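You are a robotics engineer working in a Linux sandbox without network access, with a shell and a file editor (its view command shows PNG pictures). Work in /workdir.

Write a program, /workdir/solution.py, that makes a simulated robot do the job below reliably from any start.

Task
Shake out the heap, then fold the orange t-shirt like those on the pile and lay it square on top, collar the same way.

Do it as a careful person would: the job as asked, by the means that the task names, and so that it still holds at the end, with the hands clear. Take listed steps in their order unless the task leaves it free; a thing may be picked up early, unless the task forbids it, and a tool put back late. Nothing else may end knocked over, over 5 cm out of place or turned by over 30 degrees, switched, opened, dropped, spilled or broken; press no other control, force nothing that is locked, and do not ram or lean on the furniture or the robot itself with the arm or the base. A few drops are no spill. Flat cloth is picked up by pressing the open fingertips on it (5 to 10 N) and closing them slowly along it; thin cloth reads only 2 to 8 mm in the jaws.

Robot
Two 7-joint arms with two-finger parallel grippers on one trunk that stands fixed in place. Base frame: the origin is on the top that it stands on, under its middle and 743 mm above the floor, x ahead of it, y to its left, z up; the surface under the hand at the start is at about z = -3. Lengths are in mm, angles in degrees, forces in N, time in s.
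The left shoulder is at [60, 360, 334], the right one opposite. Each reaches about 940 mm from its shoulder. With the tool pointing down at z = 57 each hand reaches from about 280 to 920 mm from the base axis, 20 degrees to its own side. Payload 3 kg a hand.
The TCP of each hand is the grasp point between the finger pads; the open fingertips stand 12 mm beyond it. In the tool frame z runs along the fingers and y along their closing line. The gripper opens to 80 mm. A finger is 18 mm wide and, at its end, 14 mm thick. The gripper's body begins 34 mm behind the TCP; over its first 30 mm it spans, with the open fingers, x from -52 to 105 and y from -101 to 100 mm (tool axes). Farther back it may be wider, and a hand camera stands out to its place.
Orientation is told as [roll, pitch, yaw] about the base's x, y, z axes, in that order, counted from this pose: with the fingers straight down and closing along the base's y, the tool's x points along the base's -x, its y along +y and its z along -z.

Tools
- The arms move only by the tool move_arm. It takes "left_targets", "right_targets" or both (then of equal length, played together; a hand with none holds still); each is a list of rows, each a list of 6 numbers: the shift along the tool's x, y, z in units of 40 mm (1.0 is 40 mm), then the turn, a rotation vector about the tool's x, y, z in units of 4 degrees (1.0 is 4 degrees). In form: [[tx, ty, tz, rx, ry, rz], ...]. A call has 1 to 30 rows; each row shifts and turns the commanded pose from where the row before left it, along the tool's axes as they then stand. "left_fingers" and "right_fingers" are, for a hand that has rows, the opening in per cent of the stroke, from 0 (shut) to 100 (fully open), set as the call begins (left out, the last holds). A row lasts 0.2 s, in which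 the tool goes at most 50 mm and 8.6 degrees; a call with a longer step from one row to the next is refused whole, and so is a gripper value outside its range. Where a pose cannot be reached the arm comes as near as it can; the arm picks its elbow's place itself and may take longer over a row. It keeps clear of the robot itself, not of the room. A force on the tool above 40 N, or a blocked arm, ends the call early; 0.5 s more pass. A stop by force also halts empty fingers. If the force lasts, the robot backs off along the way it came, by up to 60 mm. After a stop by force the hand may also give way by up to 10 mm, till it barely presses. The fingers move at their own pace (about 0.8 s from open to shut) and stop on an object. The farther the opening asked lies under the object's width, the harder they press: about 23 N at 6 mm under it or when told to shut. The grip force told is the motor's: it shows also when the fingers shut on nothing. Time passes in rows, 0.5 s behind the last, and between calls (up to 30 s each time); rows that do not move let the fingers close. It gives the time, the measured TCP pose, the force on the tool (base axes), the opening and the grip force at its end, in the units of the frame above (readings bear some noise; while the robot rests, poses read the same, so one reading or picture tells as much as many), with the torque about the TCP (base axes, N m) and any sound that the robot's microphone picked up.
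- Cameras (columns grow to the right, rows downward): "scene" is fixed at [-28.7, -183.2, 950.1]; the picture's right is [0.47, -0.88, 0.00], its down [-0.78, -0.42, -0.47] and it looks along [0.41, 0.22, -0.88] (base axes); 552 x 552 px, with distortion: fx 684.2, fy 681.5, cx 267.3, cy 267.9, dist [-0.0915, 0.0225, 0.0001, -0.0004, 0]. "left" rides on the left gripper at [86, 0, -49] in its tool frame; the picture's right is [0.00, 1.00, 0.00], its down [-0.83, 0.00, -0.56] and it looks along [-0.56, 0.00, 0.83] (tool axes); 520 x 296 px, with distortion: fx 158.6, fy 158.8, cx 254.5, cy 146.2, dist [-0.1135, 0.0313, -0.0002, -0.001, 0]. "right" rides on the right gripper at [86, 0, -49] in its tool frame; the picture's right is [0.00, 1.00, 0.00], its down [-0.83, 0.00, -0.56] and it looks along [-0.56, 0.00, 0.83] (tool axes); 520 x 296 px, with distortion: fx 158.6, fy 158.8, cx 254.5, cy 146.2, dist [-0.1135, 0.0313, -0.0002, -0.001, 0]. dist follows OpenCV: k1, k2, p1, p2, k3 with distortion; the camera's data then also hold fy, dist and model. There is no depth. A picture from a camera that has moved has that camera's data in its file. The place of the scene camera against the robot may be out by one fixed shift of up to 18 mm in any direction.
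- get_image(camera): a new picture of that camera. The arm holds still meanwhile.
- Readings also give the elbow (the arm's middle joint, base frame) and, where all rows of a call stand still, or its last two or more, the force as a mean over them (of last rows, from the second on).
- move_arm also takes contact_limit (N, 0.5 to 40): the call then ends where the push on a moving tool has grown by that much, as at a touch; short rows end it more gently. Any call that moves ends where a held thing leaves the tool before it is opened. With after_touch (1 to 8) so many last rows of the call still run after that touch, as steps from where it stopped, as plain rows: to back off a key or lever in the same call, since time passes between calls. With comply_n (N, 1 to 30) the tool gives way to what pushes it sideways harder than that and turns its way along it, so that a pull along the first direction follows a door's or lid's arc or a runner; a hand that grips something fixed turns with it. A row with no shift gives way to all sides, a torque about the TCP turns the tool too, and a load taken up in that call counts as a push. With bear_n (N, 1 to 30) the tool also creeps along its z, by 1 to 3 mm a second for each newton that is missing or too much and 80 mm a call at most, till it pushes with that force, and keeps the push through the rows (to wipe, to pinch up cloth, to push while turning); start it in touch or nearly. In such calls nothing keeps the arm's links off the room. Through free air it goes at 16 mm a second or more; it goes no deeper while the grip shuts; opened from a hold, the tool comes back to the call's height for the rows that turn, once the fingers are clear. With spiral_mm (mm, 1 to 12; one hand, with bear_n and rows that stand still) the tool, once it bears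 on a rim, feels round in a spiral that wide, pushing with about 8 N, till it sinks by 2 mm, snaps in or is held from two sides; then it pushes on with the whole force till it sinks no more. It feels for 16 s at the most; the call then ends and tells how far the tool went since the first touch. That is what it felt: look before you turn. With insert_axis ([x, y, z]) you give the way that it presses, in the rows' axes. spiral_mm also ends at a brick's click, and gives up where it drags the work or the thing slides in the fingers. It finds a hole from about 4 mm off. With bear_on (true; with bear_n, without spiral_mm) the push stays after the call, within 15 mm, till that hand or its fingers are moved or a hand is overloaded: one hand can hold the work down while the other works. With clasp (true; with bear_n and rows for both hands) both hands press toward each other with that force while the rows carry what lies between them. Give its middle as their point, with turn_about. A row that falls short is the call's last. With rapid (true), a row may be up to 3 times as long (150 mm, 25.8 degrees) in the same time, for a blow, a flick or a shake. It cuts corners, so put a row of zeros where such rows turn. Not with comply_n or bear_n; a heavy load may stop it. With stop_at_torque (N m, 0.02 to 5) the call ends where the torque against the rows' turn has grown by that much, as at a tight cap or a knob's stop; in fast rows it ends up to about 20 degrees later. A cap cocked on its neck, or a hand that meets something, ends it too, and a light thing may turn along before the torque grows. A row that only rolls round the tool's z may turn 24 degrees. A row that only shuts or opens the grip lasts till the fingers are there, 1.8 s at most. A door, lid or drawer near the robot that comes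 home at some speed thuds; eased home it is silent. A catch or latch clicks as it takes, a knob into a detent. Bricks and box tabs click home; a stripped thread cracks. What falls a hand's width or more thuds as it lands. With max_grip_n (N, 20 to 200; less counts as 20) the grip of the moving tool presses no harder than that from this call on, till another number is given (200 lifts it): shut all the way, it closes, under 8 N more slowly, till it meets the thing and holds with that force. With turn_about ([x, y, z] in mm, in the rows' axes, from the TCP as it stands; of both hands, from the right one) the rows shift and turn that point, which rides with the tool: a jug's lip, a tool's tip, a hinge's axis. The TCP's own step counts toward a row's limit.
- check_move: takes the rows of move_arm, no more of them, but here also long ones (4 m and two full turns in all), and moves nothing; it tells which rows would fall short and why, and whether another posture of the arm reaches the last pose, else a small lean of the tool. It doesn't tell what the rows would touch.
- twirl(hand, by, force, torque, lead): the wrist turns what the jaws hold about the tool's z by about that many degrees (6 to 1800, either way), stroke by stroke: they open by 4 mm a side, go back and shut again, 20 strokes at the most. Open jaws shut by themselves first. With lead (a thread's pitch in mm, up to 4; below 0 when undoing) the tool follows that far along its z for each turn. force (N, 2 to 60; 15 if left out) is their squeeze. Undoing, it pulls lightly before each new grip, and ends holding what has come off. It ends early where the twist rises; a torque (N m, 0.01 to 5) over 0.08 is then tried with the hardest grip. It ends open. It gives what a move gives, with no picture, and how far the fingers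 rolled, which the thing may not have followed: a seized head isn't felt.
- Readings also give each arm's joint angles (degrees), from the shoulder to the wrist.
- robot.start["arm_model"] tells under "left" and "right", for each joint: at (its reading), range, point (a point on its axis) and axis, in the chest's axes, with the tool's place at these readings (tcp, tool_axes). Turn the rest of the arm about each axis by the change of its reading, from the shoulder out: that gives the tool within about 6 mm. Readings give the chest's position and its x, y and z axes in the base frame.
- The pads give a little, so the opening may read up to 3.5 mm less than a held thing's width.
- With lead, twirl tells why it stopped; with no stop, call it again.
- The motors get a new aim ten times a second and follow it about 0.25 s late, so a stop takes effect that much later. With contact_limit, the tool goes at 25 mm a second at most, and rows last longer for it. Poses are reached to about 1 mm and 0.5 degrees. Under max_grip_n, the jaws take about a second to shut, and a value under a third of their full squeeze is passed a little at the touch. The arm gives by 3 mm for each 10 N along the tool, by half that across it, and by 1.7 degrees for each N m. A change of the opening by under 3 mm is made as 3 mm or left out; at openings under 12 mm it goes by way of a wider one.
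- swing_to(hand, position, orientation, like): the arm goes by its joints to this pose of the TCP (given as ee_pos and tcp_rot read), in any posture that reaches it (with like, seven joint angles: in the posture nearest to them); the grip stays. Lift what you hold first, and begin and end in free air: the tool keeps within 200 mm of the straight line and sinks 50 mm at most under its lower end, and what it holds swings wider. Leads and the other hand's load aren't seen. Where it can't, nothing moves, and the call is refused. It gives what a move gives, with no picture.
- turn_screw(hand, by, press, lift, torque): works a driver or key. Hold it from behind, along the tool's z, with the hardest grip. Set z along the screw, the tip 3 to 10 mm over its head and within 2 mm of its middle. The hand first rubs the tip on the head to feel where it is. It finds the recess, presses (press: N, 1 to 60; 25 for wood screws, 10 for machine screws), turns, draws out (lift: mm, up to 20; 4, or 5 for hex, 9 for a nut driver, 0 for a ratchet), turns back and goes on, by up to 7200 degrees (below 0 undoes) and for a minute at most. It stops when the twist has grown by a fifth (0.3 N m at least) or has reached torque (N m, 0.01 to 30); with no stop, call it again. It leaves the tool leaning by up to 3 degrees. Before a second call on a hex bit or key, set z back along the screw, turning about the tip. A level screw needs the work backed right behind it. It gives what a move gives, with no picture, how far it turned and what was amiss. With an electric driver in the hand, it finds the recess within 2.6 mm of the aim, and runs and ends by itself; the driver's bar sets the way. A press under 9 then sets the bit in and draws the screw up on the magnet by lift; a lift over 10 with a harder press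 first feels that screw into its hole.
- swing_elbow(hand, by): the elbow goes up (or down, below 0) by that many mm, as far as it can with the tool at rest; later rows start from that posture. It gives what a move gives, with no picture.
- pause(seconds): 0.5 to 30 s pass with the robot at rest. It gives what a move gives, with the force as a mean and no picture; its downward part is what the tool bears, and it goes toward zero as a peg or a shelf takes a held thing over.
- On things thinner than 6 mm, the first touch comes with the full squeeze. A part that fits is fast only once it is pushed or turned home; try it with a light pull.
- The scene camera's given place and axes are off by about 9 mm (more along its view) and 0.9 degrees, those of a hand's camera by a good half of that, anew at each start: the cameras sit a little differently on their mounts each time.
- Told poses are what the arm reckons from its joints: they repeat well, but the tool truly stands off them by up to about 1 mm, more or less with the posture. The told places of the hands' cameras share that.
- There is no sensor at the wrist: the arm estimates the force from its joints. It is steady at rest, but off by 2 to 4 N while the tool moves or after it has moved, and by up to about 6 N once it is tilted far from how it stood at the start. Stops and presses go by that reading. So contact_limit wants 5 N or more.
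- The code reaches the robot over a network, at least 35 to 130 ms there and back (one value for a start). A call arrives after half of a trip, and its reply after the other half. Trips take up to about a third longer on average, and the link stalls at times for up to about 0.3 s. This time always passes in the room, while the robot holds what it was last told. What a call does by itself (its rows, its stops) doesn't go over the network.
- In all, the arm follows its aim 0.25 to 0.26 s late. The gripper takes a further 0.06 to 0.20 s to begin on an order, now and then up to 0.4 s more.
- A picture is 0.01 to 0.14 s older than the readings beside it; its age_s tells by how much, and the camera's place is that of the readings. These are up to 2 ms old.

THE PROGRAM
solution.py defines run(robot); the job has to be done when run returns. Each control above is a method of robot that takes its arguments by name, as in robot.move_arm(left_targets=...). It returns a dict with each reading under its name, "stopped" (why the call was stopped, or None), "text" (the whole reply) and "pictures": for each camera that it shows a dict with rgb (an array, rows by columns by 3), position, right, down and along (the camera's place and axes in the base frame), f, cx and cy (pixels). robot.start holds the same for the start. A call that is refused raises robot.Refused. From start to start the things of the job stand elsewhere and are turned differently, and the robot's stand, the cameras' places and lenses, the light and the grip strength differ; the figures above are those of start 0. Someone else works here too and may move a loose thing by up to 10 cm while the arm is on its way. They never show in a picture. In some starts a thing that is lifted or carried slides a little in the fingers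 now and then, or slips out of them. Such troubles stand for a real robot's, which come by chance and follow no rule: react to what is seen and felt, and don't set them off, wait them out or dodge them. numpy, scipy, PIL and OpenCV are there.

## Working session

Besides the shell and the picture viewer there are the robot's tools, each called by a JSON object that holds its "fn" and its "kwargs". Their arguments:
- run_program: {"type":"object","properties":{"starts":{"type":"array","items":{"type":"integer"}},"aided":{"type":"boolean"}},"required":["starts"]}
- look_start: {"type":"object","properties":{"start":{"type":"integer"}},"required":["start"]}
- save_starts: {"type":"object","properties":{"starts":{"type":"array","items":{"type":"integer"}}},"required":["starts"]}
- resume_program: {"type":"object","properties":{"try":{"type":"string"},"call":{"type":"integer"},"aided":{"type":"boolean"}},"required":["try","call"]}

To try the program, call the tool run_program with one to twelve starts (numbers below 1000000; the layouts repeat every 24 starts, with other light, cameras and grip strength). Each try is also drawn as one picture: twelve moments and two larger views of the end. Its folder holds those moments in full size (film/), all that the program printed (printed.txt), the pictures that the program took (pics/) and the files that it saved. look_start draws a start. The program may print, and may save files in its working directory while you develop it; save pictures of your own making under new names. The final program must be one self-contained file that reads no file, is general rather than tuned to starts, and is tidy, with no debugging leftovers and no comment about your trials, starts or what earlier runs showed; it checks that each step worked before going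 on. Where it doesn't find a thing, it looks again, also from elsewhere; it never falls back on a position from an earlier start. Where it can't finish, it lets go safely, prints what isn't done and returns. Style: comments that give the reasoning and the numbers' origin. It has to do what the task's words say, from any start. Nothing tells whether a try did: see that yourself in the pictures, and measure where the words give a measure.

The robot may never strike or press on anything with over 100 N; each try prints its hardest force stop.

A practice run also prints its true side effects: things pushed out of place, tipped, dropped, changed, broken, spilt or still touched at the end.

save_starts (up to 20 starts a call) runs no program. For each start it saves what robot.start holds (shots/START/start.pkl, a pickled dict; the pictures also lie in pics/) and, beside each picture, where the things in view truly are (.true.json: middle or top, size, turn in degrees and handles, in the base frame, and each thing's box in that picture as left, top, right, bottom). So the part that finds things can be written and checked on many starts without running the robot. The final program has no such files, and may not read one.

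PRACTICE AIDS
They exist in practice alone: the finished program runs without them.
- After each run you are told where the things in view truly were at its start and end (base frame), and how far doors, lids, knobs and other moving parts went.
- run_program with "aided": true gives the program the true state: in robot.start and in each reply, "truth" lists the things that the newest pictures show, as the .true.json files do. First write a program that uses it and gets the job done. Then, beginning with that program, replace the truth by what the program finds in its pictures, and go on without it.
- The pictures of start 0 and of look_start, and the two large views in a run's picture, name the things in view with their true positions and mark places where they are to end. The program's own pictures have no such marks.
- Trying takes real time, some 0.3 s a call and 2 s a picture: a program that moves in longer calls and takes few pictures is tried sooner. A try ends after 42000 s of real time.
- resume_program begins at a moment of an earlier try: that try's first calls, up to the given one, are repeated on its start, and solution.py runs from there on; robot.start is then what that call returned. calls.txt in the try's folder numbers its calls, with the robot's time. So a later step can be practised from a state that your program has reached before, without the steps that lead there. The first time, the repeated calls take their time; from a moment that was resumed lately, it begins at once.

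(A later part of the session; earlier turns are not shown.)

```bash
cd /workdir && export OMP_NUM_THREADS=1 OPENBLAS_NUM_THREADS=1; timeout 250 python3 -u dev/sim.py 12 15 7 20 2>&1 | tail; python3 dev/t67.py 050 $(seq 2012 2022) | cut -c1-105;  python3 dev/t67.py 051 2024 2025 2026 2027 2029 2033 2034 2035 | cut -c1-105; python3 dev/t71.py 051 2030 2031 | grep -v Error
```

```text
12 24s T14 E-33 G-63s fo-8 sl3 fo15 sl-36 fo-34 _c-1
15 32s T38 E31 G12d fo45 fo5 sl-26 fo22 _c-17 pu-13
7 40s T-3 E22 G7d fo4 fo-14 sl3 fo19 _c-6 pu21
20 11s T28 E9 G21d fo35 fo4 sl-7 fo-2 sl-47 _c-3
(244, 215)
2012 size [233. 209.] edges-pile [ -8.   2.  -4. -10.] turn -2 corner 9 excess [-12.  -3. -12.  -8. -17.]
2013 size [240. 222.] edges-pile [-9.  9.  6. -0.] turn 3 corner 11 excess [-16. -11. -10.  -5. -16.] tru
2014 size [244. 233.] edges-pile [-13.   2.  13.  15.] turn -4 corner 12 excess [ -5.  -9.  -8.  -7. -13.
2015 size [242. 212.] edges-pile [-10.  -8.   8.   5.] turn -3 corner 11 excess [-20.  -8. -12.  -7. -23.
2016 size [247. 201.] edges-pile [-13. -11.  18.  -2.] turn -2 corner 15 excess [ -9.  -9.  -8.  -7. -14.
2017 size [234. 222.] edges-pile [-11.   3.  -2.   6.] turn 5 corner 20 excess [-13.  -4.  -6.  -5.  -1.]
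2018 size [243. 226.] edges-pile [-4. 10.  4.  0.] turn 3 corner 12 excess [-12. -10. -12.  -5. -24.] tru
2019 size [233. 203.] edges-pile [-15.  -4.   3.  -7.] turn 0 corner 1 excess [-11. -11.  -6.  -8.  -8.] 
2020 size [232. 205.] edges-pile [ -8. -10.  -3.  -3.] turn 1 corner 6 excess [-11.  -6. -12.  -8.  -7.] 
2021 size [242. 202.] edges-pile [-5. -8.  4. -5.] turn -3 corner 9 excess [-10. -11.  -8.  -8.  -4.] tru
2022 size [231. 206.] edges-pile [-13.  -7.   0.  -2.] turn -0 corner 4 excess [-10. -11. -12.  -7. -12.]
(244, 215)
2024 size [239. 225.] edges-pile [-6. -2.  0. 12.] turn -3 corner 6 excess [-13.  -8. -12.  -8. -17.] tru
2025 size [244. 226.] edges-pile [ 1. -7. -5. 18.] turn -2 corner 14 excess [-12.  -9. -12.  -8. -11.] tr
2026 size [246. 204.] edges-pile [  7. -12.  -5.   1.] turn -1 corner 8 excess [-12. -10. -12.  -8. -14.]
2027 size [237. 226.] edges-pile [-2.  1. -4. 11.] turn 1 corner 8 excess [-12.  -6. -12.  -7.  -2.] true
2029 size [237. 214.] edges-pile [-11.  -2.   5.  -1.] turn -1 corner 4 excess [-16.  -9. -10.  -8. -26.]
2033 size [240. 209.] edges-pile [-5. -7.  2. -0.] turn -1 corner 5 excess [-17.  -6. -10.  -7. -17.] tru
2034 size [257. 229.] edges-pile [15. -4. -5. 18.] turn -6 corner 21 excess [-9.  0. -2. -8.  2.] true mi
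2035 size [238. 209.] edges-pile [-5. -6. -0. -0.] turn -1 corner 7 excess [-17. -11. -12.  -8. -19.] tru
2030:18 call 416 t None size [240. 226.] corner 142 excess [-12.  -2.   8.  -4. -14.]
2030:19 call 442 t None size [247. 221.] corner 25 excess [-17.  -7.  -6.  -7. -13.]
2030:20 call 479 t None size [249. 229.] corner 5 excess [ -9.  -8. -14.  -8. -17.]
2030:21 call 515 t None size [245. 231.] corner 4 excess [ -7.  -2. -14.  -8. -13.]
2030:22 call 526 t None size [249. 227.] corner 2 excess [-11.  -8. -16.  -8.  -9.]
2030:23 call 537 t None size [246. 227.] corner 3 excess [-11.  -6. -14.  -8. -13.]
2030:39 call 939 t None size [236. 211.] corner 154 excess [-15.  -2.   6.  -3. -16.]
2030:40 call 971 t None size [243. 216.] corner 13 excess [-22.  -9.   0.  -5. -21.]
2030:41 call 1007 t None size [243. 220.] corner 11 excess [-18.  -5.   0.  -7.  -4.]
2030:42 call 1028 t None size [243. 221.] corner 12 excess [-17.  -4.   0.  -7.  -2.]
2031:14 call 339 t None size [245. 241.] corner 125 excess [  3.   4. -12.  -8. -16.]
2031:17 call 367 t None size [256. 236.] corner 9 excess [ -2.  -2. -14.  -7.   1.]
2031:18 call 403 t None size [255. 241.] corner 10 excess [  3.  -7. -14.  -8.   6.]
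2031:19 call 424 t None size [256. 243.] corner 10 excess [  5.  -6. -14.  -8.   7.]
2031:39 call 818 t None size [246. 237.] corner 16 excess [ -1.  -4. -10.  -4. -11.]
2031:40 call 854 t None size [250. 237.] corner 6 excess [ -1.  -7. -12.  -6. -11.]
2031:41 call 891 t None size [252. 236.] corner 15 excess [ -2.  -2. -14.  -6.  -9.]
2031:42 call 912 t None size [255. 237.] corner 14 excess [ -1.  -4. -16.  -7.  -7.]
2031:58 call 1264 t None size [249. 257.] corner 11 excess [ 19.   1. -12.  -5. -11.]
2031:59 call 1285 t None size [253. 257.] corner 9 excess [ 19.   1. -12.  -4. -10.]
```

```bash
cd /workdir && export OMP_NUM_THREADS=1 OPENBLAS_NUM_THREADS=1; head -5 /tmp/ed52.py > /tmp/ed53.py; cat >> /tmp/ed53.py <<'E'
sub('''                slides, frame = slides + 1 + (slid is frame), slid        # one that can't be made counts double
''','''                slides += 2 if slid is frame and slides < 4 else 1        # if none can be made, make do sooner
                frame = slid
''')
sub('''                merits[which] = max([merits[which], *(score + 10 for score, _ in plans)])     # less its toll
''','''                # A slide's score is the merit after it, less about 10 for its length.
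                merits[which] = max([merits[which], *(score + 10 for score, _ in plans)])
''')
sub('''    juts = [jut(outline, side) for side in heading(np.arange(0, 360, 90))]
''','''    # 15 mm may stick out, but what droops looks shorter from above, and the neck juts out by its cut.
    juts = np.subtract([jut(outline, side) for side in heading(np.arange(0, 360, 90))], (22, 13, 13, 13))
''')
sub('''max(np.subtract(juts, (22, 15, 15, 15))),       # the neck juts out by its cut''','''juts.max(),''')
E
python3 /tmp/ed53.py && python3 dev/final.py && python3 -m py_compile solution.py && python3 dev/lint.py solution.py; awk 'length>120' solution.py; cat src/[0-9]*.py > dev/sol.py; timeout 250 python3 -u dev/sim.py 12 20 2>&1 | tail; python3 dev/t67.py 050 2017 2018 | cut -c1-105; grep -nE "open\(|pickle|log\(|DBG|truth|import " solution.py; grep -niE "#.*\b(start [0-9]|trial|tried out|earlier run|runs? showed)" solution.py; rm -rf /tmp/src052; cp -r src /tmp/src052; cp solution.py /tmp/solution052.py
```

```text
unused const ARMPIT
undefined []
12 20s T14 E-33 G-63s fo-8 sl3 fo15 sl-36 fo-34 _c-1
20 11s T28 E9 G21d fo35 fo4 sl-7 fo-2 sl-47 _c-3
(244, 215)
2017 size [234. 222.] edges-pile [-11.   3.  -2.   6.] turn 5 corner 20 excess [-13.  -2.  -6.  -5.  -1.]
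2018 size [243. 226.] edges-pile [-4. 10.  4.  0.] turn 3 corner 12 excess [-12.  -8. -12.  -5. -24.] tru
15:import contextlib
16:import functools
17:import itertools
18:import re
20:import cv2
21:import numpy as np
22:from scipy import ndimage, optimize
23:from scipy.sparse import csgraph
24:from scipy.spatial.transform import Rotation
595:        grain = np.log(smoothed(picture)[..., 1] + 20)
1002:    light = np.log(mean_seen([view.on_plane("green", grid.xy, z) for view in views], 100) + 20)
```

{"fn": "run_program", "kwargs": {"starts": [2036,2037,2052,2054,2055,2056], "aided": false}}

```text
start 2036: the program ran to its end; ended at 555 s after 343 calls; force stops 0; side effects: none; picture: runs/052_start2036/film.png
truly, at the start (base frame, mm): orange t-shirt middle [285.0, -222.0, 32.0], its own corners (two of the hem, then the upper outer ends) [[274.0, -158.0, -2.0], [311.0, -217.0, -2.0], [254.0, -318.0, 1.0], [244.0, -239.0, -3.0]], the middle of its top edge [255.0, -229.0, 65.0], 17% lying open
truly, at the end (base frame, mm): orange t-shirt middle [380.0, 262.0, 52.0], its own corners (two of the hem, then the upper outer ends) [[264.0, 279.0, 53.0], [263.0, 309.0, 46.0], [406.0, 326.0, 46.0], [371.0, 267.0, 46.0]], the middle of its top edge [277.0, 279.0, 58.0], 27% lying open; folded orange t-shirt middle [372.0, 256.0, 28.0], turned 84.0 degrees; folded orange t-shirt middle [362.0, 270.0, 7.0], turned 81.0 degrees
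The shirt is folded and lies on the pile.

start 2037: the program ran to its end; ended at 515 s after 348 calls; force stops 0; side effects: none; picture: runs/052_start2037/film.png
truly, at the start (base frame, mm): orange t-shirt middle [191.0, -36.0, 32.0], its own corners (two of the hem, then the upper outer ends) [[160.0, 20.0, -2.0], [214.0, -23.0, -2.0], [194.0, -137.0, 1.0], [158.0, -66.0, -2.0]], the middle of its top edge [165.0, -53.0, 65.0], 17% lying open; folded orange t-shirt middle [301.0, 408.0, 28.0], turned 116.0 degrees; folded orange t-shirt middle [288.0, 404.0, 7.0], turned 113.0 degrees
truly, at the end (base frame, mm): orange t-shirt middle [311.0, 421.0, 53.0], its own corners (two of the hem, then the upper outer ends) [[205.0, 339.0, 55.0], [209.0, 392.0, 54.0], [275.0, 376.0, 58.0], [356.0, 395.0, 47.0]], the middle of its top edge [219.0, 384.0, 58.0], 27% lying open; folded orange t-shirt middle [301.0, 408.0, 28.0], turned 116.0 degrees; folded orange t-shirt middle [288.0, 404.0, 7.0], turned 113.0 degrees
The shirt is folded and lies on the pile.

start 2052: the program ran to its end; ended at 2830 s after 1572 calls; force stops 2, the hardest at 54 N; side effects: none; picture: runs/052_start2052/film.png
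truly, at the start (base frame, mm): orange t-shirt middle [219.0, 35.0, 30.0], its own corners (two of the hem, then the upper outer ends) [[270.0, 76.0, -4.0], [235.0, 15.0, -4.0], [119.0, 17.0, -1.0], [184.0, 63.0, -4.0]], the middle of its top edge [198.0, 58.0, 63.0], 17% lying open; folded orange t-shirt middle [582.0, 227.0, 26.0], turned 56.0 degrees; folded orange t-shirt middle [572.0, 236.0, 5.0], turned 54.0 degrees
truly, at the end (base frame, mm): orange t-shirt middle [589.0, 221.0, 49.0], its own corners (two of the hem, then the upper outer ends) [[513.0, 275.0, 47.0], [512.0, 256.0, 45.0], [557.0, 227.0, 50.0], [515.0, 193.0, 45.0]], the middle of its top edge [494.0, 304.0, 38.0], 30% lying open; folded orange t-shirt middle [583.0, 229.0, 26.0], turned 58.0 degrees; folded orange t-shirt middle [572.0, 236.0, 5.0], turned 54.0 degrees
Beginning anew: a fold could not be made
A shake went wrong: stopped in row 21 (left hand): the arm was blocked (arm near the other arm); the commanded pose is now the measured one
Beginning anew: a fold came out untidy
Beginning anew: the folded shirt is not of the pile's size
A shake went wrong: a hand fell short of its aim
Not quite done: the folded shirt is not of the pile's size

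start 2054: the program ran to its end; ended at 4519 s after 2152 calls; force stops 2, the hardest at 49 N; side effects: none; picture: runs/052_start2054/film.png
truly, at the start (base frame, mm): orange t-shirt middle [218.0, 129.0, 26.0], its own corners (two of the hem, then the upper outer ends) [[182.0, 75.0, -8.0], [196.0, 143.0, -8.0], [306.0, 179.0, -5.0], [260.0, 114.0, -8.0]], the middle of its top edge [245.0, 114.0, 59.0], 17% lying open
truly, at the end (base frame, mm): orange t-shirt middle [558.0, 77.0, 5.0], its own corners (two of the hem, then the upper outer ends) [[583.0, -4.0, -1.0], [609.0, 0.0, 3.0], [468.0, 26.0, -8.0], [537.0, 35.0, 9.0]], the middle of its top edge [640.0, -12.0, -5.0], 26% lying open
A fold went wrong: stopped in row 22 (left hand): the held thing left the tool; the commanded pose is now the measured one
Beginning anew: the folded shirt is not square on the pile
Beginning anew: the folded shirt is not square on the pile
A shake went wrong: a pinch caught no cloth
A shake went wrong: a pinch caught no cloth
Beginning anew: the folded shirt is not square on the pile
Not done: the shirt does not lie neatly folded on the pile, as the folded shirt is not square on the pile

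start 2055: the program ran to its end; ended at 1329 s after 813 calls; force stops 0; side effects: none; picture: runs/052_start2055/film.png
truly, at the start (base frame, mm): orange t-shirt middle [200.0, 131.0, 31.0], its own corners (two of the hem, then the upper outer ends) [[155.0, 84.0, -3.0], [180.0, 148.0, -3.0], [295.0, 163.0, 0.0], [238.0, 108.0, -3.0]], the middle of its top edge [223.0, 111.0, 64.0], 17% lying open
truly, at the end (base frame, mm): orange t-shirt middle [-268.0, -50.0, 49.0], its own corners (two of the hem, then the upper outer ends) [[-152.0, -84.0, 46.0], [-184.0, -133.0, 48.0], [-219.0, -102.0, 43.0], [-233.0, 49.0, 51.0]], the middle of its top edge [-186.0, -119.0, 53.0], 28% lying open; folded orange t-shirt middle [-261.0, -53.0, 27.0], turned -124.0 degrees; folded orange t-shirt middle [-250.0, -62.0, 6.0], turned -127.0 degrees
Beginning anew: the folded shirt has cloth sticking out
The shirt is folded and lies on the pile.

start 2056: the program ran to its end; ended at 2016 s after 1113 calls; force stops 0; side effects: none; picture: runs/052_start2056/film.png
truly, at the start (base frame, mm): orange t-shirt middle [195.0, 28.0, 35.0], its own corners (two of the hem, then the upper outer ends) [[183.0, -36.0, 1.0], [170.0, 32.0, 1.0], [258.0, 107.0, 4.0], [240.0, 30.0, 1.0]], the middle of its top edge [226.0, 24.0, 68.0], 17% lying open
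truly, at the end (base frame, mm): orange t-shirt middle [-237.0, -216.0, 56.0], its own corners (two of the hem, then the upper outer ends) [[-168.0, -307.0, 47.0], [-204.0, -301.0, 64.0], [-187.0, -249.0, 56.0], [-177.0, -179.0, 51.0]], the middle of its top edge [-181.0, -314.0, 57.0], 26% lying open; folded orange t-shirt middle [-226.0, -211.0, 31.0], turned -144.0 degrees; folded orange t-shirt middle [-231.0, -228.0, 10.0], turned -147.0 degrees
Beginning anew: the folded shirt has cloth sticking out
Laying the folded shirt went wrong: a hand fell short of its aim
The shirt is folded and lies on the pile.
```

```bash
cd /workdir && cat >> dev/piles.py <<'E'
PILES.update({2036:(372,256,28,84),2037:(301,408,28,116),2052:(583,229,26,58),2054:(-317,-57,22,213),2055:(-261,-53,27,-124),2056:(-226,-211,31,-144)})
ENDS.update({2036:((380,262),(277,279)),2037:((311,421),(219,384)),2052:((589,221),(494,304)),2055:((-268,-50),(-186,-119)),2056:((-237,-216),(-181,-314))})
E
export OMP_NUM_THREADS=1 OPENBLAS_NUM_THREADS=1; S5="2036 2037 2052 2055 2056"
python3 dev/relook.py 052 $S5 2054 && python3 dev/t67.py 052 $S5 && S=300 N=1 C=5 python3 dev/t37.py 052 $(for s in $S5; do echo $s:-1; done); head -3 runs/052_start2054/calls.txt
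```

```text
2036 ollllllllllllssooss
2037 ollllllllllllssosooss
2052 ollllllllllllllllllllllllllslllllllllllslllllllllllllllllsslllllllllllllllllllllllllllllsoos
2055 ollllllllllssoossssssllllllllllllllllsoosss
2056 olllllllllllllllllsosoossssslllllllllllllllllllllsoos
2054 olllllllllllssosossosososososossslllllllllllllssososossososossososssllllllllllllllllllllsossosososososososslllllllllllllllsososososossososos
(244, 215)
2036 size [240. 220.] edges-pile [ 1. -3. -2.  9.] turn 1 corner 11 excess [-18.  -9. -14.  -5. -13.] true middle,neck [ -7.  -7.  97. -13.]
2037 size [244. 226.] edges-pile [-3. -8.  2. 20.] turn -2 corner 12 excess [-12.  -3.  -4.  -8. -12.] true middle,neck [-15.  -7.  84. -14.]
2052 size [242. 239.] edges-pile [-3. 14.  4. 11.] turn -2 corner 9 excess [  1.  -9. -14.  -8. -16.] true middle,neck [ -9.   4. 115. -16.]
2055 size [241. 232.] edges-pile [-2. -2. -1. 19.] turn -1 corner 11 excess [ -6.  -1.  -8.  -7. -21.] true middle,neck [ -7.  -1.  99. -13.]
2056 size [233. 216.] edges-pile [ -0. -12. -11.  14.] turn -1 corner 19 excess [-12.  -5. -10.  -7. -23.] true middle,neck [ -2. -12. 110. -24.]
1 2.2 s swing_to
2 4.5 s swing_to
3 5.3 s move_arm
```

View /workdir/view/a.jpg

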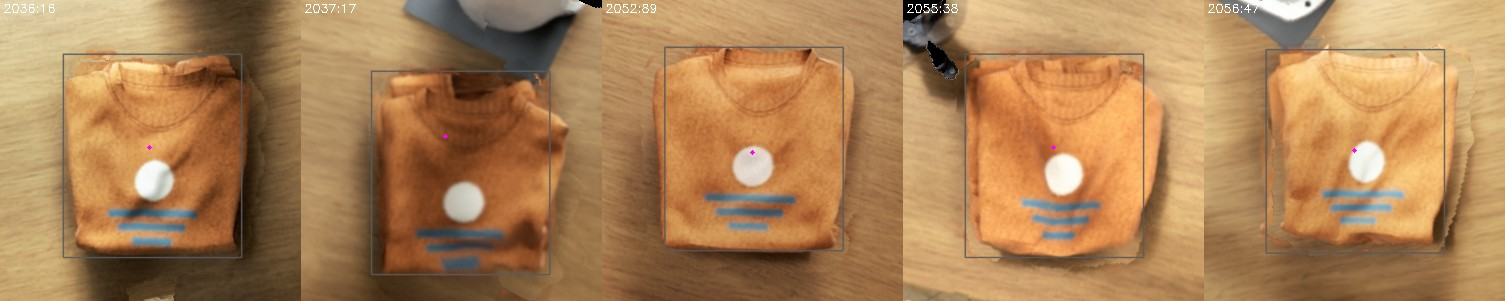

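View /workdir/runs/052_start2054/film.png

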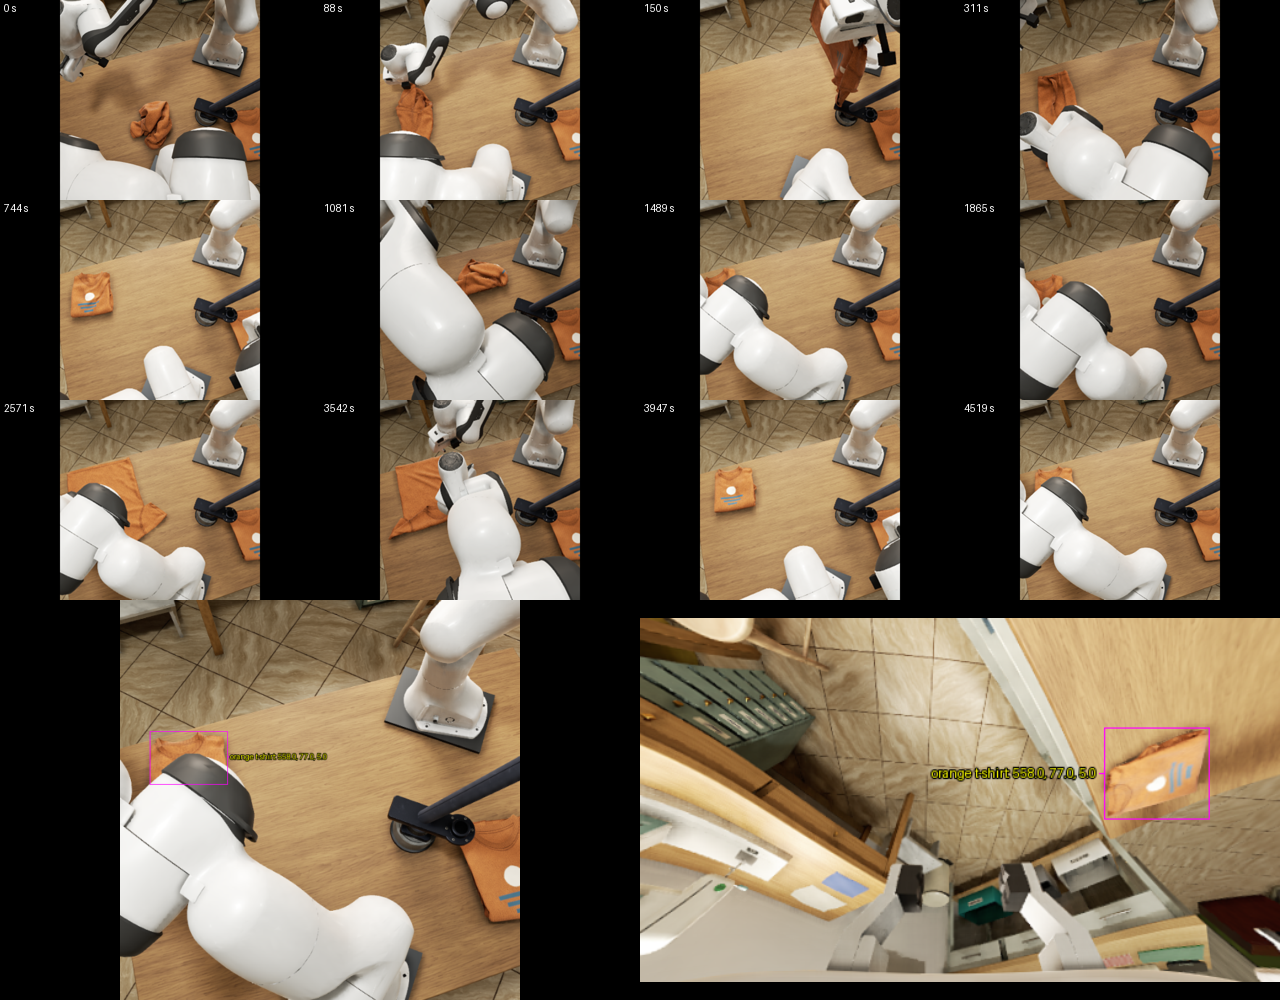

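```bash
cd /workdir && export OMP_NUM_THREADS=1 OPENBLAS_NUM_THREADS=1; awk '$2>330 && $2<1000 {printf "%s:%d:%s ",$1,$2,substr($4,1,7)}' runs/052_start2054/calls.txt | sed 's/move_ar/m/g;s/get_ima/I/g;s/check_m/c/g;s/swing_t/S/g'; echo
cat > dev/t77.py <<'E'
import sys,json,time; sys.path.insert(0,'/workdir/dev')
from show import *
from multiprocessing import Pool
np.set_printoptions(precision=0,suppress=True,linewidth=200)
Gs=[]
for f in ('/tmp/solution051.py','/tmp/solution052.py'): G={}; exec(open(f).read(),G); Gs.append(G)
def packet(r,s,k):
    d=loadlook(f"runs/{r}_start{s}/look{k:02d}.pkl"); V,P=d['V'],d['pile']
    c=find_packet(V,d['table'],d['z'],P,V[0].position[:2])[0]
    fr=next(x for a in range(0,360,60) if (x:=find_print(V,d['z']+np.median(c.height[c.mask]),Frame(c.middle,a),40))); return d,packet_frame(c,fr.angle)
def one(a):
    r,s,k,g=a; d,p=packet(r,s,k); G=Gs[g]; t=time.time()
    pl=G['carry_plans'](G['Room'](d['table'],d['pile']),p,AMPLE/2,-300)
    return f"{s}:{k} v{51+g} packet {p.place} table {d['table'].place} scores {[round(sc) for sc,_ in pl]} {time.time()-t:.0f}s"
if __name__=='__main__':
    print('\n'.join(Pool(2).map(one,[(r,s,k,g) for r,s,k in (('052',2054,12),('051',2030,16)) for g in (0,1)],1)))
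    # the pile as the program saw it
    for r,s in (('052',2054),('051',2030)):
        d=loadlook(f"runs/{r}_start{s}/look01.pkl"); raw=pickle.load(open(f"runs/{r}_start{s}/look01.pkl",'rb')); m=0
        for f in sorted(glob.glob(f'runs/{r}_start{s}/pics/*.json'),key=lambda f:int(f.split('/')[-1].split('_')[0]))[3:]:
            p=json.load(open(f)); h=f[:-5].split('_')[-1]
            if p['position'][0]<-200 and p['position'][2]>330 and m<5:
                m+=1; p['rgb']=cv2.imread(f[:-4]+'png')[...,::-1].copy(); cam=HandCamera.__new__(HandCamera); vars(cam).update(raw['cams'][h])
                x=find_print([View(p,cam)],d['z']+PILE_HEIGHT,d['pile']); print(f,np.array(p['position']),x and x.place)
E
timeout 300 python3 dev/t77.py
```

```text
172:332:S 173:332:c 174:335:m 175:335:c 176:337:m 177:339:m 178:340:m 179:342:m 180:343:m 181:348:m 182:349:m 183:351:m 184:352:m 185:354:S 186:359:S 187:360:m 188:360:I 189:362:m 190:362:I 191:363:m 192:363:I 193:365:m 194:365:I 195:366:m 196:366:I 197:368:m 198:368:I 199:370:m 200:370:I 201:371:m 202:372:I 203:373:m 204:373:I 205:378:S 206:380:S 207:383:S 208:384:m 209:384:I 210:417:S 211:419:S 212:422:S 213:423:m 214:424:I 215:425:m 216:425:I 217:427:m 218:427:I 219:428:m 220:428:I 221:430:m 222:430:I 223:432:m 224:432:I 225:433:m 226:433:I 227:435:m 228:435:I 229:436:m 230:436:I 231:441:S 232:444:S 233:448:S 234:449:m 235:449:I 236:482:S 237:484:S 238:487:S 239:487:c 240:489:m 241:492:m 242:494:m 243:496:m 244:499:S 245:500:m 246:500:I 247:502:m 248:502:I 249:504:m 250:504:I 251:505:m 252:505:I 253:507:m 254:507:I 255:508:m 256:508:I 257:510:m 258:510:I 259:512:m 260:512:I 261:513:m 262:513:I 263:518:S 264:520:S 265:525:S 266:526:m 267:526:I 268:553:S 269:555:S 270:558:S 271:559:m 272:559:I 273:561:m 274:561:I 275:562:m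 276:562:I 277:564:m 278:564:I 279:565:m 280:565:I 281:567:m 282:567:I 283:569:m 284:569:I 285:570:m 286:570:I 287:572:m 288:572:I 289:577:S 290:579:S 291:584:S 292:584:m 293:584:I 294:611:S 295:613:S 296:616:S 297:617:m 298:617:I 299:619:m 300:619:I 301:621:m 302:621:I 303:622:m 304:622:I 305:624:m 306:624:I 307:625:m 308:625:I 309:627:m 310:627:I 311:629:m 312:629:I 313:630:m 314:630:I 315:635:S 316:637:S 317:642:S 318:643:m 319:643:I 320:676:S 321:679:S 322:682:S 323:683:m 324:683:I 325:684:m 326:684:I 327:686:m 328:686:I 329:688:m 330:688:I 331:689:m 332:689:I 333:691:m 334:691:I 335:693:m 336:693:I 337:694:m 338:694:I 339:696:m 340:696:I 341:701:S 342:703:S 343:708:S 344:709:m 345:709:I 346:743:S 347:745:S 348:750:S 349:753:S 350:753:c 351:754:m 352:754:c 353:756:m 354:756:c 355:756:c 356:758:m 357:758:c 358:758:c 359:760:m 360:760:c 361:760:c 362:763:m 363:763:c 364:763:c 365:767:m 366:767:c 367:769:swing_e 368:769:c 369:773:m 370:773:c 371:774:swing_e 372:775:swing_e 373:775:c 374:776:c 375:776:m 376:777:c 377:780:m 378:780:c 379:784:m 380:784:c 381:788:m 382:791:S 383:797:S 384:798:m 385:798:I 386:800:m 387:800:I 388:801:m 389:801:I 390:803:m 391:803:I 392:804:m 393:805:I 394:806:m 395:806:I 396:808:m 397:808:I 398:809:m 399:810:I 400:811:m 401:811:I 402:816:S 403:818:S 404:823:S 405:824:m 406:824:I 407:857:S 408:859:S 409:862:S 410:863:m 411:863:I 412:864:m 413:864:I 414:866:m 415:866:I 416:868:m 417:868:I 418:869:m 419:869:I 420:871:m 421:871:I 422:873:m 423:873:I 424:874:m 425:874:I 426:876:m 427:876:I 428:881:S 429:883:S 430:887:S 431:888:m 432:888:I 433:923:S 434:925:S 435:930:S 436:933:S 437:934:c 438:935:m 439:935:c 440:936:m 441:936:c 442:937:swing_e 443:938:c 444:940:m 445:940:c 446:940:c 447:941:m 448:942:c 449:942:c 450:946:m 451:946:c 452:946:c 453:949:m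 454:949:c 455:949:c 456:955:m 457:955:c 458:956:swing_e 459:958:swing_e 460:958:c 461:960:m 462:960:c 463:962:m 464:962:c 465:964:m 466:964:c 467:969:m 468:971:swing_e 469:972:swing_e 470:973:m 471:973:c 472:977:m 473:977:c 474:980:m 475:985:S 476:990:S 477:991:m 478:991:I 479:993:m 480:993:I 481:994:m 482:995:I 483:996:m 484:996:I 485:998:m 486:998:I 487:999:m 488:999:I 
2054:12 v51 packet [576.  61. 307.] table [100.  30.  38.] scores [-28, -30, -33, -35] 22s
2054:12 v52 packet [576.  61. 307.] table [100.  30.  38.] scores [-30, -32, -33, -35] 19s
2030:16 v51 packet [553.  30. 300.] table [ 30. -20.  38.] scores [-32, -35, -36, -36] 19s
2030:16 v52 packet [553.  30. 300.] table [ 30. -20.  38.] scores [-30, -32, -35, -36] 18s
runs/052_start2054/pics/024_left.json [-228.    8.  354.] [-237.    6.  303.]
runs/052_start2054/pics/247_left.json [-235.    5.  354.] [-236.    8.  303.]
runs/052_start2054/pics/275_left.json [-236.    7.  353.] [-238.    6.  303.]
runs/052_start2054/pics/309_left.json [-238.    5.  353.] [-238.    6.  303.]
runs/052_start2054/pics/337_left.json [-238.    4.  353.] [-238.    6.  303.]
runs/051_start2030/pics/024_right.json [-304.  -48.  350.] [-317.  -56.  303.]
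runs/051_start2030/pics/307_right.json [-316.  -57.  350.] [-317.  -57.  303.]
runs/051_start2030/pics/383_right.json [-202. -252.  376.] [-310.  -66.  304.]
runs/051_start2030/pics/841_right.json [-318.  -56.  351.] [-318.  -56.  303.]
runs/051_start2030/pics/915_right.json [-210. -231.  427.] None
```

```bash
cd /workdir && cat dev/build.sh; grep -n "RESUME\|resume\|def run" dev/hook.py | head; sed -n '/    def travel/,/    def rise/p' solution.py | head -150
```

```text
#!/bin/bash
# build.sh [devhook.py]: joins the parts into solution.py
cd /workdir; cat src/[0-9]*.py > dev/sol.py; cat dev/sol.py "$@" > solution.py; python3 -m py_compile solution.py
58:def run(robot):
    def travel(self, goals):
        """Swing the empty hands to these poses, one at a time and well clear of each other."""
        stops = {}
        for hand in HANDS:
            ends = self.pose(hand), unwound(hand, goals.get(hand, PARKED[hand]))[0]
            asides = [swung_aside(hand, end) for end in ends]
            stops[hand] = np.array([*ends, *asides, PARKED[hand], IN_GAP[hand], BEHIND[hand]])
        # A state is 7 times the left hand's stop plus the right one's: they go from 0 to 8.
        costs = (np.einsum("acb,bd->abcd", swing_costs("left", stops), np.eye(7))
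                 + np.einsum("bda,ac->abcd", swing_costs("right", stops), np.eye(7))).reshape(49, 49)
        state, refusals = 0, 0
        while state != 8:
            following = csgraph.dijkstra(costs.T.copy(), indices=8, return_predecessors=True)[1][state]
            hand, stop = ("left", following // 7) if following % 7 == state % 7 else ("right", following % 7)
            if norm(self.pose(hand) - stops[hand][stop]) < 5 or self.swing(hand, stops[hand][stop]):
                state = following
            elif (refusals := refusals + 1) > 2:
                raise Trouble("the arms are in each other's way")
            else:
                costs[state, following] = 0

    def raise_elbows(self, hands):
        """An elbow that has drifted to the side would drift on, and run into the mast or a joint's end."""
        for hand in hands:
            if self.reading[hand + "_elbow"][2] < elbow_and_wrist(hand, self.pose(hand))[0][2] - 8:
                with contextlib.suppress(self.robot.Refused):
                    self.reading = self.robot.swing_elbow(hand=hand, by=300)

# ---------------------------------------------------------------- pictures

# For one material, red - green rises and falls again as the light grows, because the cameras
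# compress highlights. This is that curve for wood, over the green value. Measured against it,
# a material reads about the same in light and shadow, and the cloth 1.8 times the table.
WOOD_CURVE = ((15, 30, 60, 90, 120, 150, 180, 210, 235, 255), (10, 18, 26, 34, 38, 35, 30, 25, 17, 10))
CLOTH_OVER_TABLE = 1.8

# Where a true-mounted hand camera sees the open fingertips (column of the inner edge, row of
# the top edge; the mean over many mountings), and how far they are along its view.
FINGERTIP_PIXELS = np.array([[193.9, 197.05], [315.1, 197.05]])
FINGERTIP_DEPTH = 97.0


def smoothed(picture):
    return cv2.GaussianBlur(np.float32(picture["rgb"]), (0, 0), 0.7)


def undistort(picture, pixels):
    matrix = np.array([[picture["f"], 0, picture["cx"]], [0, picture["fy"], picture["cy"]], [0, 0, 1]])
    return cv2.undistortPoints(np.float64(pixels)[:, None], matrix, np.float64(picture["dist"]))[:, 0]


class HandCamera:
    """A hand camera's mounting error, blind pixels and table colour, from its own pictures."""

    def __init__(self, pictures):
        # The hand is grey in every picture; all else is wood-coloured in at least one.
        colour = np.max([rgb[..., 0] - rgb[..., 2] for rgb in map(smoothed, pictures)], axis=0)
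        tips = np.array([self._fingertip(colour, *tip) for tip in FINGERTIP_PIXELS])
        if np.abs(tips - FINGERTIP_PIXELS).max() > 24 or abs(tips[0, 1] - tips[1, 1]) > 6:
            tips = FINGERTIP_PIXELS       # three times the mounting error: the tips were misread
        # The fingertips are so near that they show the camera's shift, hardly its tilt.
        due, seen = (undistort(pictures[0], t) for t in (FINGERTIP_PIXELS, tips))
        depth = FINGERTIP_DEPTH * np.ptp(due[:, 0]) / np.ptp(seen[:, 0])
        self.shift = FINGERTIP_DEPTH * np.append(due.mean(0), 1) - depth * np.append(seen.mean(0), 1)

        blind = np.zeros(colour.shape, np.uint8)
        finger = np.array([[7, -7], [-32, -7], [-130, 95], [-25, 95], [7, 40]])       # in pixels from its tip
        for tip, mirror in zip(tips, (1, -1)):
            cv2.fillPoly(blind, [np.int32(tip + finger * [mirror, 1])], 1)
        body = np.flatnonzero(np.median(colour[225:, 215:295], axis=1)
                              < 0.65 * np.median(colour[180:220, 215:295]))
        blind[225 + (body[0] if len(body) else 70) - 12:] = 1
        self.blind = blind > 0

        # The robot stands on the table, so there is table between and before its arms' feet.
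        ahead = Grid((250, 0), 220, 10).xy
        self.table_colour = 1
        self.table_colour = np.nanmedian([View(p, self).on_plane("redness", ahead, 0) for p in pictures])

    @staticmethod
    def _fingertip(colour, column, row, zoom=4):
        """The inner top corner of the grey patch about a pixel."""
        inward = 1 if column < colour.shape[1] / 2 else -1
        left, top = int(column - 15 * inward - 40), int(row - 26)
        window = cv2.resize(colour[top:top + 70, left:left + 80], None, fx=zoom, fy=zoom)
        grey = window < np.percentile(window, [6, 60]).mean()
        rows, columns = np.nonzero(largest_part(opened(grey, 4 * zoom + 1)))
        if not len(rows):
            return np.zeros(2)
        edge = columns.max() if inward > 0 else columns.min()
        return np.array([left, top]) + (np.array([edge, rows.min()]) + 0.5) / zoom - 0.5


class View:
    """One picture of a hand camera, to be read at places in the base frame."""

    def __init__(self, picture, camera):
        self.picture = picture
        self.axes = np.array([picture[k] for k in ("right", "down", "along")], float)
        self.position = picture["position"] + camera.shift @ self.axes
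        rgb = smoothed(picture)
        rgb[camera.blind] = np.nan
        red, green, blue = np.moveaxis(rgb, -1, 0)
        # Where red clips, it is guessed from green and blue, by a line through bright cloth, wood and white.
        trust = np.interp(red, (246, 253), (1, 0.1))
        red += (1 - trust) * np.maximum(green + 1.2 * (green - blue) - 25 - red, 0)
        redness = (red - green) / np.interp(green, *WOOD_CURVE)
        # Hue tells cloth from wood less clearly than redness does, but sheen doesn't change it.
        hue = (red - green) / np.maximum(red - blue + 12, 25) + 0.0012 * np.maximum(green, 90)
        # The grain is the fine pattern of cloth and wood, equally strong all over the picture.
        grain = np.log(smoothed(picture)[..., 1] + 20)
        grain -= cv2.GaussianBlur(grain, (0, 0), 3)
        grain = np.where(camera.blind, np.nan, grain / np.sqrt(cv2.GaussianBlur(grain ** 2, (0, 0), 3) + 1e-5))
        self.layers = {
            "green": green, "redness": redness, "hue": hue, "trust": trust, "grain": grain,
            # 1 on cloth, 0 on the table, about -0.5 on the floor, -1.3 on grey, less on blue
            "orange": (redness / camera.table_colour - 1) / (CLOTH_OVER_TABLE - 1),
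        }

    def learn_wood(self, xy, z, bare):
        """Measure colours against this picture's own bare table, at each brightness."""
        bare = bare & (self.on_plane("orange", xy, z) > -0.6)
        levels = np.int32(self.on_plane("green", xy, z)[bare] / 8)
        known = np.flatnonzero(np.bincount(levels) > 30)
        if len(known):
            wood = {name: np.interp(self.layers["green"], 8 * known + 4,
                                    ndimage.median(self.on_plane(name, xy, z)[bare], levels, known))
                    for name in ("redness", "hue")}
            # Flat cloth is 0.55 redder than wood, and 0.11 farther in hue.
            redness, hue, trust = (self.layers[name] for name in ("redness", "hue", "trust"))
            self.layers["orange"] = ((redness / wood["redness"] - 1) / 0.55
                                     + trust * np.maximum(hue - wood["hue"], -0.11) / 0.11) / (1 + trust)

    def on_plane(self, layer, xy, z):
        """A layer's values at these places and heights; NaN where they aren't seen."""
        picture = self.picture
        ray = (xy - self.position[:2]) @ self.axes[:, :2].T + np.multiply.outer(z - self.position[2], self.axes[:, 2])
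        depth = np.maximum(ray[..., 2], 1)
        x, y = ray[..., 0] / depth, ray[..., 1] / depth
        k1, k2, p1, p2, k3 = picture["dist"]
        r2 = x * x + y * y
        bulge = 1 + r2 * (k1 + r2 * (k2 + r2 * k3))
        column = (x * bulge + 2 * p1 * x * y + p2 * (r2 + 2 * x * x)) * picture["f"] + picture["cx"]
        row = (y * bulge + p1 * (r2 + 2 * y * y) + 2 * p2 * x * y) * picture["fy"] + picture["cy"]
        column, row = (np.float32(np.clip(v, -9, 9999)) for v in (column, row))
        return cv2.remap(np.float32(self.layers[layer]), column, row, cv2.INTER_LINEAR,
                         borderMode=cv2.BORDER_CONSTANT, borderValue=np.nan)


def fused(views, xy, z):
```

```bash
cd /workdir && export OMP_NUM_THREADS=1 OPENBLAS_NUM_THREADS=1; grep -n "origin\[1\]\|spot\[1\]" src/[0-9]*.py; head -5 /tmp/ed52.py > /tmp/ed54.py; cat >> /tmp/ed54.py <<'E'
sub('''        self.on_table, self.from_robot = on_table, from_robot
''','''        # The way to a pile behind the mast leads round that side on which its collar lies.
        self.pile_side = np.sign(pile.to_base((PILE_SIZE[0] / 2 * (pile.origin[0] < 0), 0))[1])
        self.on_table, self.from_robot = on_table, from_robot
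''')
sub('SIDE[hand] * room.pile.origin[1]]','SIDE[hand] * room.pile_side]')
sub('GAP * (1, np.sign(room.pile.origin[1]))','GAP * (1, room.pile_side)')
E
python3 /tmp/ed54.py && python3 dev/final.py && python3 -m py_compile solution.py; cat src/[0-9]*.py > dev/sol.py
cat > dev/t78.py <<'E'
import sys; sys.path.insert(0,'/workdir/dev')
from t77 import *
G={}; exec(open('solution.py').read(),G); Gs.append(G)
def two(g):
    d,p=packet('052',2054,12); G=Gs[g]; P=Frame((-238,6),303)
    pl=G['carry_plans'](G['Room'](d['table'],P),p,AMPLE/2,-900); w=pl[0][1]
    return f"v{51+g} {[round(sc) for sc,_ in pl]}\n"+str(np.hstack([w['left'],w['right'],P.to_local((w['left'][:,:2]+w['right'][:,:2])/2),np.array(np.broadcast_arrays(*clearances(w))).T.clip(-99,99)]))
print('\n'.join(Pool(2).map(two,(1,2))))
E
python3 dev/t78.py; sed -n '/^def own_clearances/,/^def least/p' solution.py | head -70
```

```text
src/40_plan.py:217:    passing = [hand for hand, way in first.items() if way[0, 0] > 0 > SIDE[hand] * room.pile.origin[1]]
src/40_plan.py:530:    via = GAP * (1, np.sign(room.pile.origin[1])) if behind_mast else along_way(middles[3:5], (1 / 3, 2 / 3))
src/50_job.py:80:                   if spot[0] > 60 or SIDE[hand] * spot[1] >= 0]
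src/50_job.py:91:            if spot[0] > 60 or SIDE[hand] * spot[1] >= 0:
v52 [-105, -111, -116, -117]
[[ 563.  192.   20. -143.  -18.    4.  454.  110.   20.  217.   18.    4.  285.  705.   99.   99.   99.   99.   99.   99.   21.]
 [ 575.  176.   42. -143.  -18.    5.  466.   94.   42.  217.   18.    5.  305.  706.   99.   99.   99.   99.   99.   99.   21.]
 [ 643.   89.  184. -143.  -17.   -0.  530.    4.  184.  217.   17.   -0.  415.  714.   99.   99.   99.   99.   99.   99.   24.]
 [ 655.   73.  316. -143.  -18.   -1.  543.  -12.  316.  216.   16.   -2.  435.  715.   77.   99.   99.   94.   99.   99.   24.]
 [ 298.  191.  384. -131.  -24.   -4.  202.   89.  384.  218.   11.  -12.  153.  482.   99.   99.   99.   99.   99.   99.   26.]
 [  99.  233.  452. -119.  -44.  -21.    6.  127.  452.  180.  -16.  -58.   12.  338.   22.   99.   35.   99.   17.   99.   97.]
 [  -6. -150.  384. -101.  -81.  -69.  -65. -278.  384.  226.  -56.   23.  295.   50.   99.   69.   99.   72.   51.   23.    8.]
 [  -6. -150.  271. -130.  -97.  -39.  -65. -278.  271.  210.  -60.   41.  295.   50.   99.   48.   99.   23.   25.   16.    8.]
 [ -78. -106.  192. -144.  -97.  -76. -137. -234.  192.  187.  -63.   36.  218.   14.   99.   42.   99.   -6.   26.   60.  -24.]
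 [-166.  -52.   92.  -78.  -35.   16. -178. -186.  136.  169.  -63.   42.  141.  -12.   45.   21.   99.   25.    4.   89.   -7.]
 [-193.  -35.   68. -118.  -28.   -9. -164. -155.  136.  263.  -63.  -65.  118.   -5.   84.    9.   99.    4.   -7.   74.   -5.]
 [-223.  -17.   74. -120.  -31.   -9. -162. -152.  136.  256.  -62.  -58.  101.  -11.   88.   17.   99.   -0.    0.   75.   10.]]
v53 [-37, -37, -37, -39]
[[ 563.  192.   20. -143.  -18.    4.  454.  110.   20.  217.   18.    4.  285.  705.   99.   99.   99.   99.   99.   99.   21.]
 [ 575.  176.   42. -143.  -18.    5.  466.   94.   42.  217.   18.    5.  305.  706.   99.   99.   99.   99.   99.   99.   21.]
 [ 643.   89.  184. -143.  -17.    0.  530.    4.  184.  217.   17.    0.  415.  714.   99.   99.   99.   99.   99.   99.   24.]
 [ 655.   73.  316. -143.  -17.    0.  543.  -12.  316.  217.   17.    0.  435.  715.   81.   99.   99.   99.   99.   99.   24.]
 [ 314. -115.  379. -162.  -17.    0.  180. -159.  379.  195.   19.   12.  384.  329.   99.   99.   99.   54.   99.   88.   27.]
 [  89. -151.  442. -158.  -20.    2.  -43. -201.  442.  202.   12.    4.  295.  120.   99.   94.   99.   47.   83.   99.   19.]
 [ -86. -242.  379. -169.  -36.    4. -226. -259.  379.  185.   19.   13.  260.  -71.   99.   14.   99.   12.   99.   99.   15.]
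 [ -86. -242.  271. -167.  -57.   17. -226. -259.  271.  181.    1.   30.  260.  -71.   99.    8.   99.   62.   83.   99.   -3.]
 [ -90. -158.  192. -146.  -45.  -21. -230. -175.  192.  186.   15.    5.  187.  -29.   99.   15.   99.   44.   92.   99.   35.]
 [ -96.  -56.   92. -169.  -21.  -49. -230.  -92.  111.  187.   19.    5.  108.   19.   99.   10.   99.   80.   73.   99.   18.]
 [ -97.  -24.   68. -194.  -42.  -42. -214.  -90.  111.  188.   20.   14.   98.   35.   99.   -7.   99.   92.   59.   99.   16.]
 [ -99.   11.   74. -193.  -43.  -40. -211.  -90.  111.  188.   19.   15.   83.   45.   99.  -19.   99.   96.   52.   99.   14.]]
def own_clearances(shape, slack):
    """How far one arm keeps from its joints' ends, the mast and its own shoulder."""
    at, radii = shape
    return [slack, gap(shape, (MAST_BALLS[:, :3], MAST_BALLS[:, 3])),
            gap((at[..., :8, :], radii[:8]), (at[..., -4:, :], radii[-4:]))]


def clearances(ways):
    """All clearances of the arms, pose by pose; a hand that has no way is parked."""
    left, right = (arm_shape(hand, ways.get(hand, PARKED[hand][None])) for hand in HANDS)
    return own_clearances(*left) + own_clearances(*right) + [gap(left[0], right[0])]


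def least(rooms):
```

```bash
cd /workdir && rm -rf /tmp/src053; cp -r src /tmp/src053; cp solution.py /tmp/solution053.py; cat >> solution.py <<'E'


class Enough(Exception):
    pass


def run(robot):
    job = Job(robot)
    job.table_z, job.touches = -9.0, [FINGERTIP - 8.0]
    def capped(name):
        inner = getattr(job, name)
        def outer(*a, **k):
            t = job.arms.reading["t"]
            if t > (1000 if name == "inspect" else 930):
                raise Enough()
            r = inner(*a, **k)
            if name == "inspect":
                print(round(t), name, np.round(r[1].place), "pile", np.round(job.room.pile.place),
                      "off", round(job.off_square(r[0], r[1])), np.round(list(r[2].values())), flush=True)
            elif name != "approach":
                print(round(t), name, bool(r), flush=True)
            return r
        setattr(job, name, outer)
    for name in ("inspect", "approach", "rehearse", "carry", "drag", "pull"):
        capped(name)
    try:
        job.survey()
        print("result", job.stack(Frame((576, 61), 307)))
    except (Trouble, Enough) as e:
        print("ended", repr(e))
    job.let_go()
E
python3 -m py_compile solution.py
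```

```text
(no output)
```

{"fn": "resume_program", "kwargs": {"try": "052_start2054", "call": 184, "aided": false}}

```text
start 2054: the program ran to its end; ended at 943 s after 274 calls; force stops 0; side effects: none; picture: runs/053_start2054/film.png
truly, at the start (base frame, mm): orange t-shirt middle [218.0, 129.0, 26.0], its own corners (two of the hem, then the upper outer ends) [[182.0, 75.0, -8.0], [196.0, 143.0, -8.0], [306.0, 179.0, -5.0], [260.0, 114.0, -8.0]], the middle of its top edge [245.0, 114.0, 59.0], 17% lying open
truly, at the end (base frame, mm): orange t-shirt middle [561.0, 110.0, 5.0], its own corners (two of the hem, then the upper outer ends) [[606.0, 23.0, 8.0], [571.0, -15.0, -1.0], [474.0, 65.0, -1.0], [537.0, 125.0, -4.0]], the middle of its top edge [618.0, 9.0, 7.0], 25% lying open; folded orange t-shirt middle [-237.0, 8.0, 22.0], turned -147.0 degrees; folded orange t-shirt middle [-242.0, -7.0, 1.0], turned -149.0 degrees
423 inspect [579.  57. 307.] pile [-238.    6.  303.] off 697 [-16.  -5.  -6.  -3. -25.]
460 rehearse False
460 rehearse False
460 rehearse False
460 carry False
460 inspect [580.  55. 307.] pile [-238.    6.  303.] off 698 [-16.  -4.  -6.  -3. -24.]
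527 rehearse False
527 rehearse False
527 rehearse False
527 carry False
527 inspect [588.  43. 307.] pile [-238.    6.  303.] off 698 [-13.   7.  -6.  -3. -26.]
593 rehearse False
593 rehearse False
593 rehearse False
593 carry False
643 inspect [576.  88. -60.] pile [-238.    6.  303.] off 711 [-16.  -6.  -8.  -3. -23.]
672 rehearse False
672 rehearse False
672 rehearse False
672 carry False
672 inspect [575.  90. -60.] pile [-238.    6.  303.] off 711 [-17.  -5.  -8.  -3. -23.]
739 rehearse False
739 rehearse False
739 rehearse False
739 carry False
739 inspect [574.  91. -60.] pile [-238.    6.  303.] off 712 [-17.  -6.  -8.  -3. -23.]
806 rehearse False
806 rehearse False
806 rehearse False
806 carry False
806 inspect [576.  88. -60.] pile [-238.    6.  303.] off 711 [-17.  -5.  -8.  -3. -23.]
872 rehearse False
872 rehearse False
872 rehearse False
872 carry False
872 inspect [574.  92. -60.] pile [-238.    6.  303.] off 712 [-17.  -6.  -8.  -3. -23.]
ended Enough()
```

```bash
cd /workdir && cp solution.py /tmp/resume053.py && cp /tmp/solution053.py solution.py
```

```text
(no output)
```

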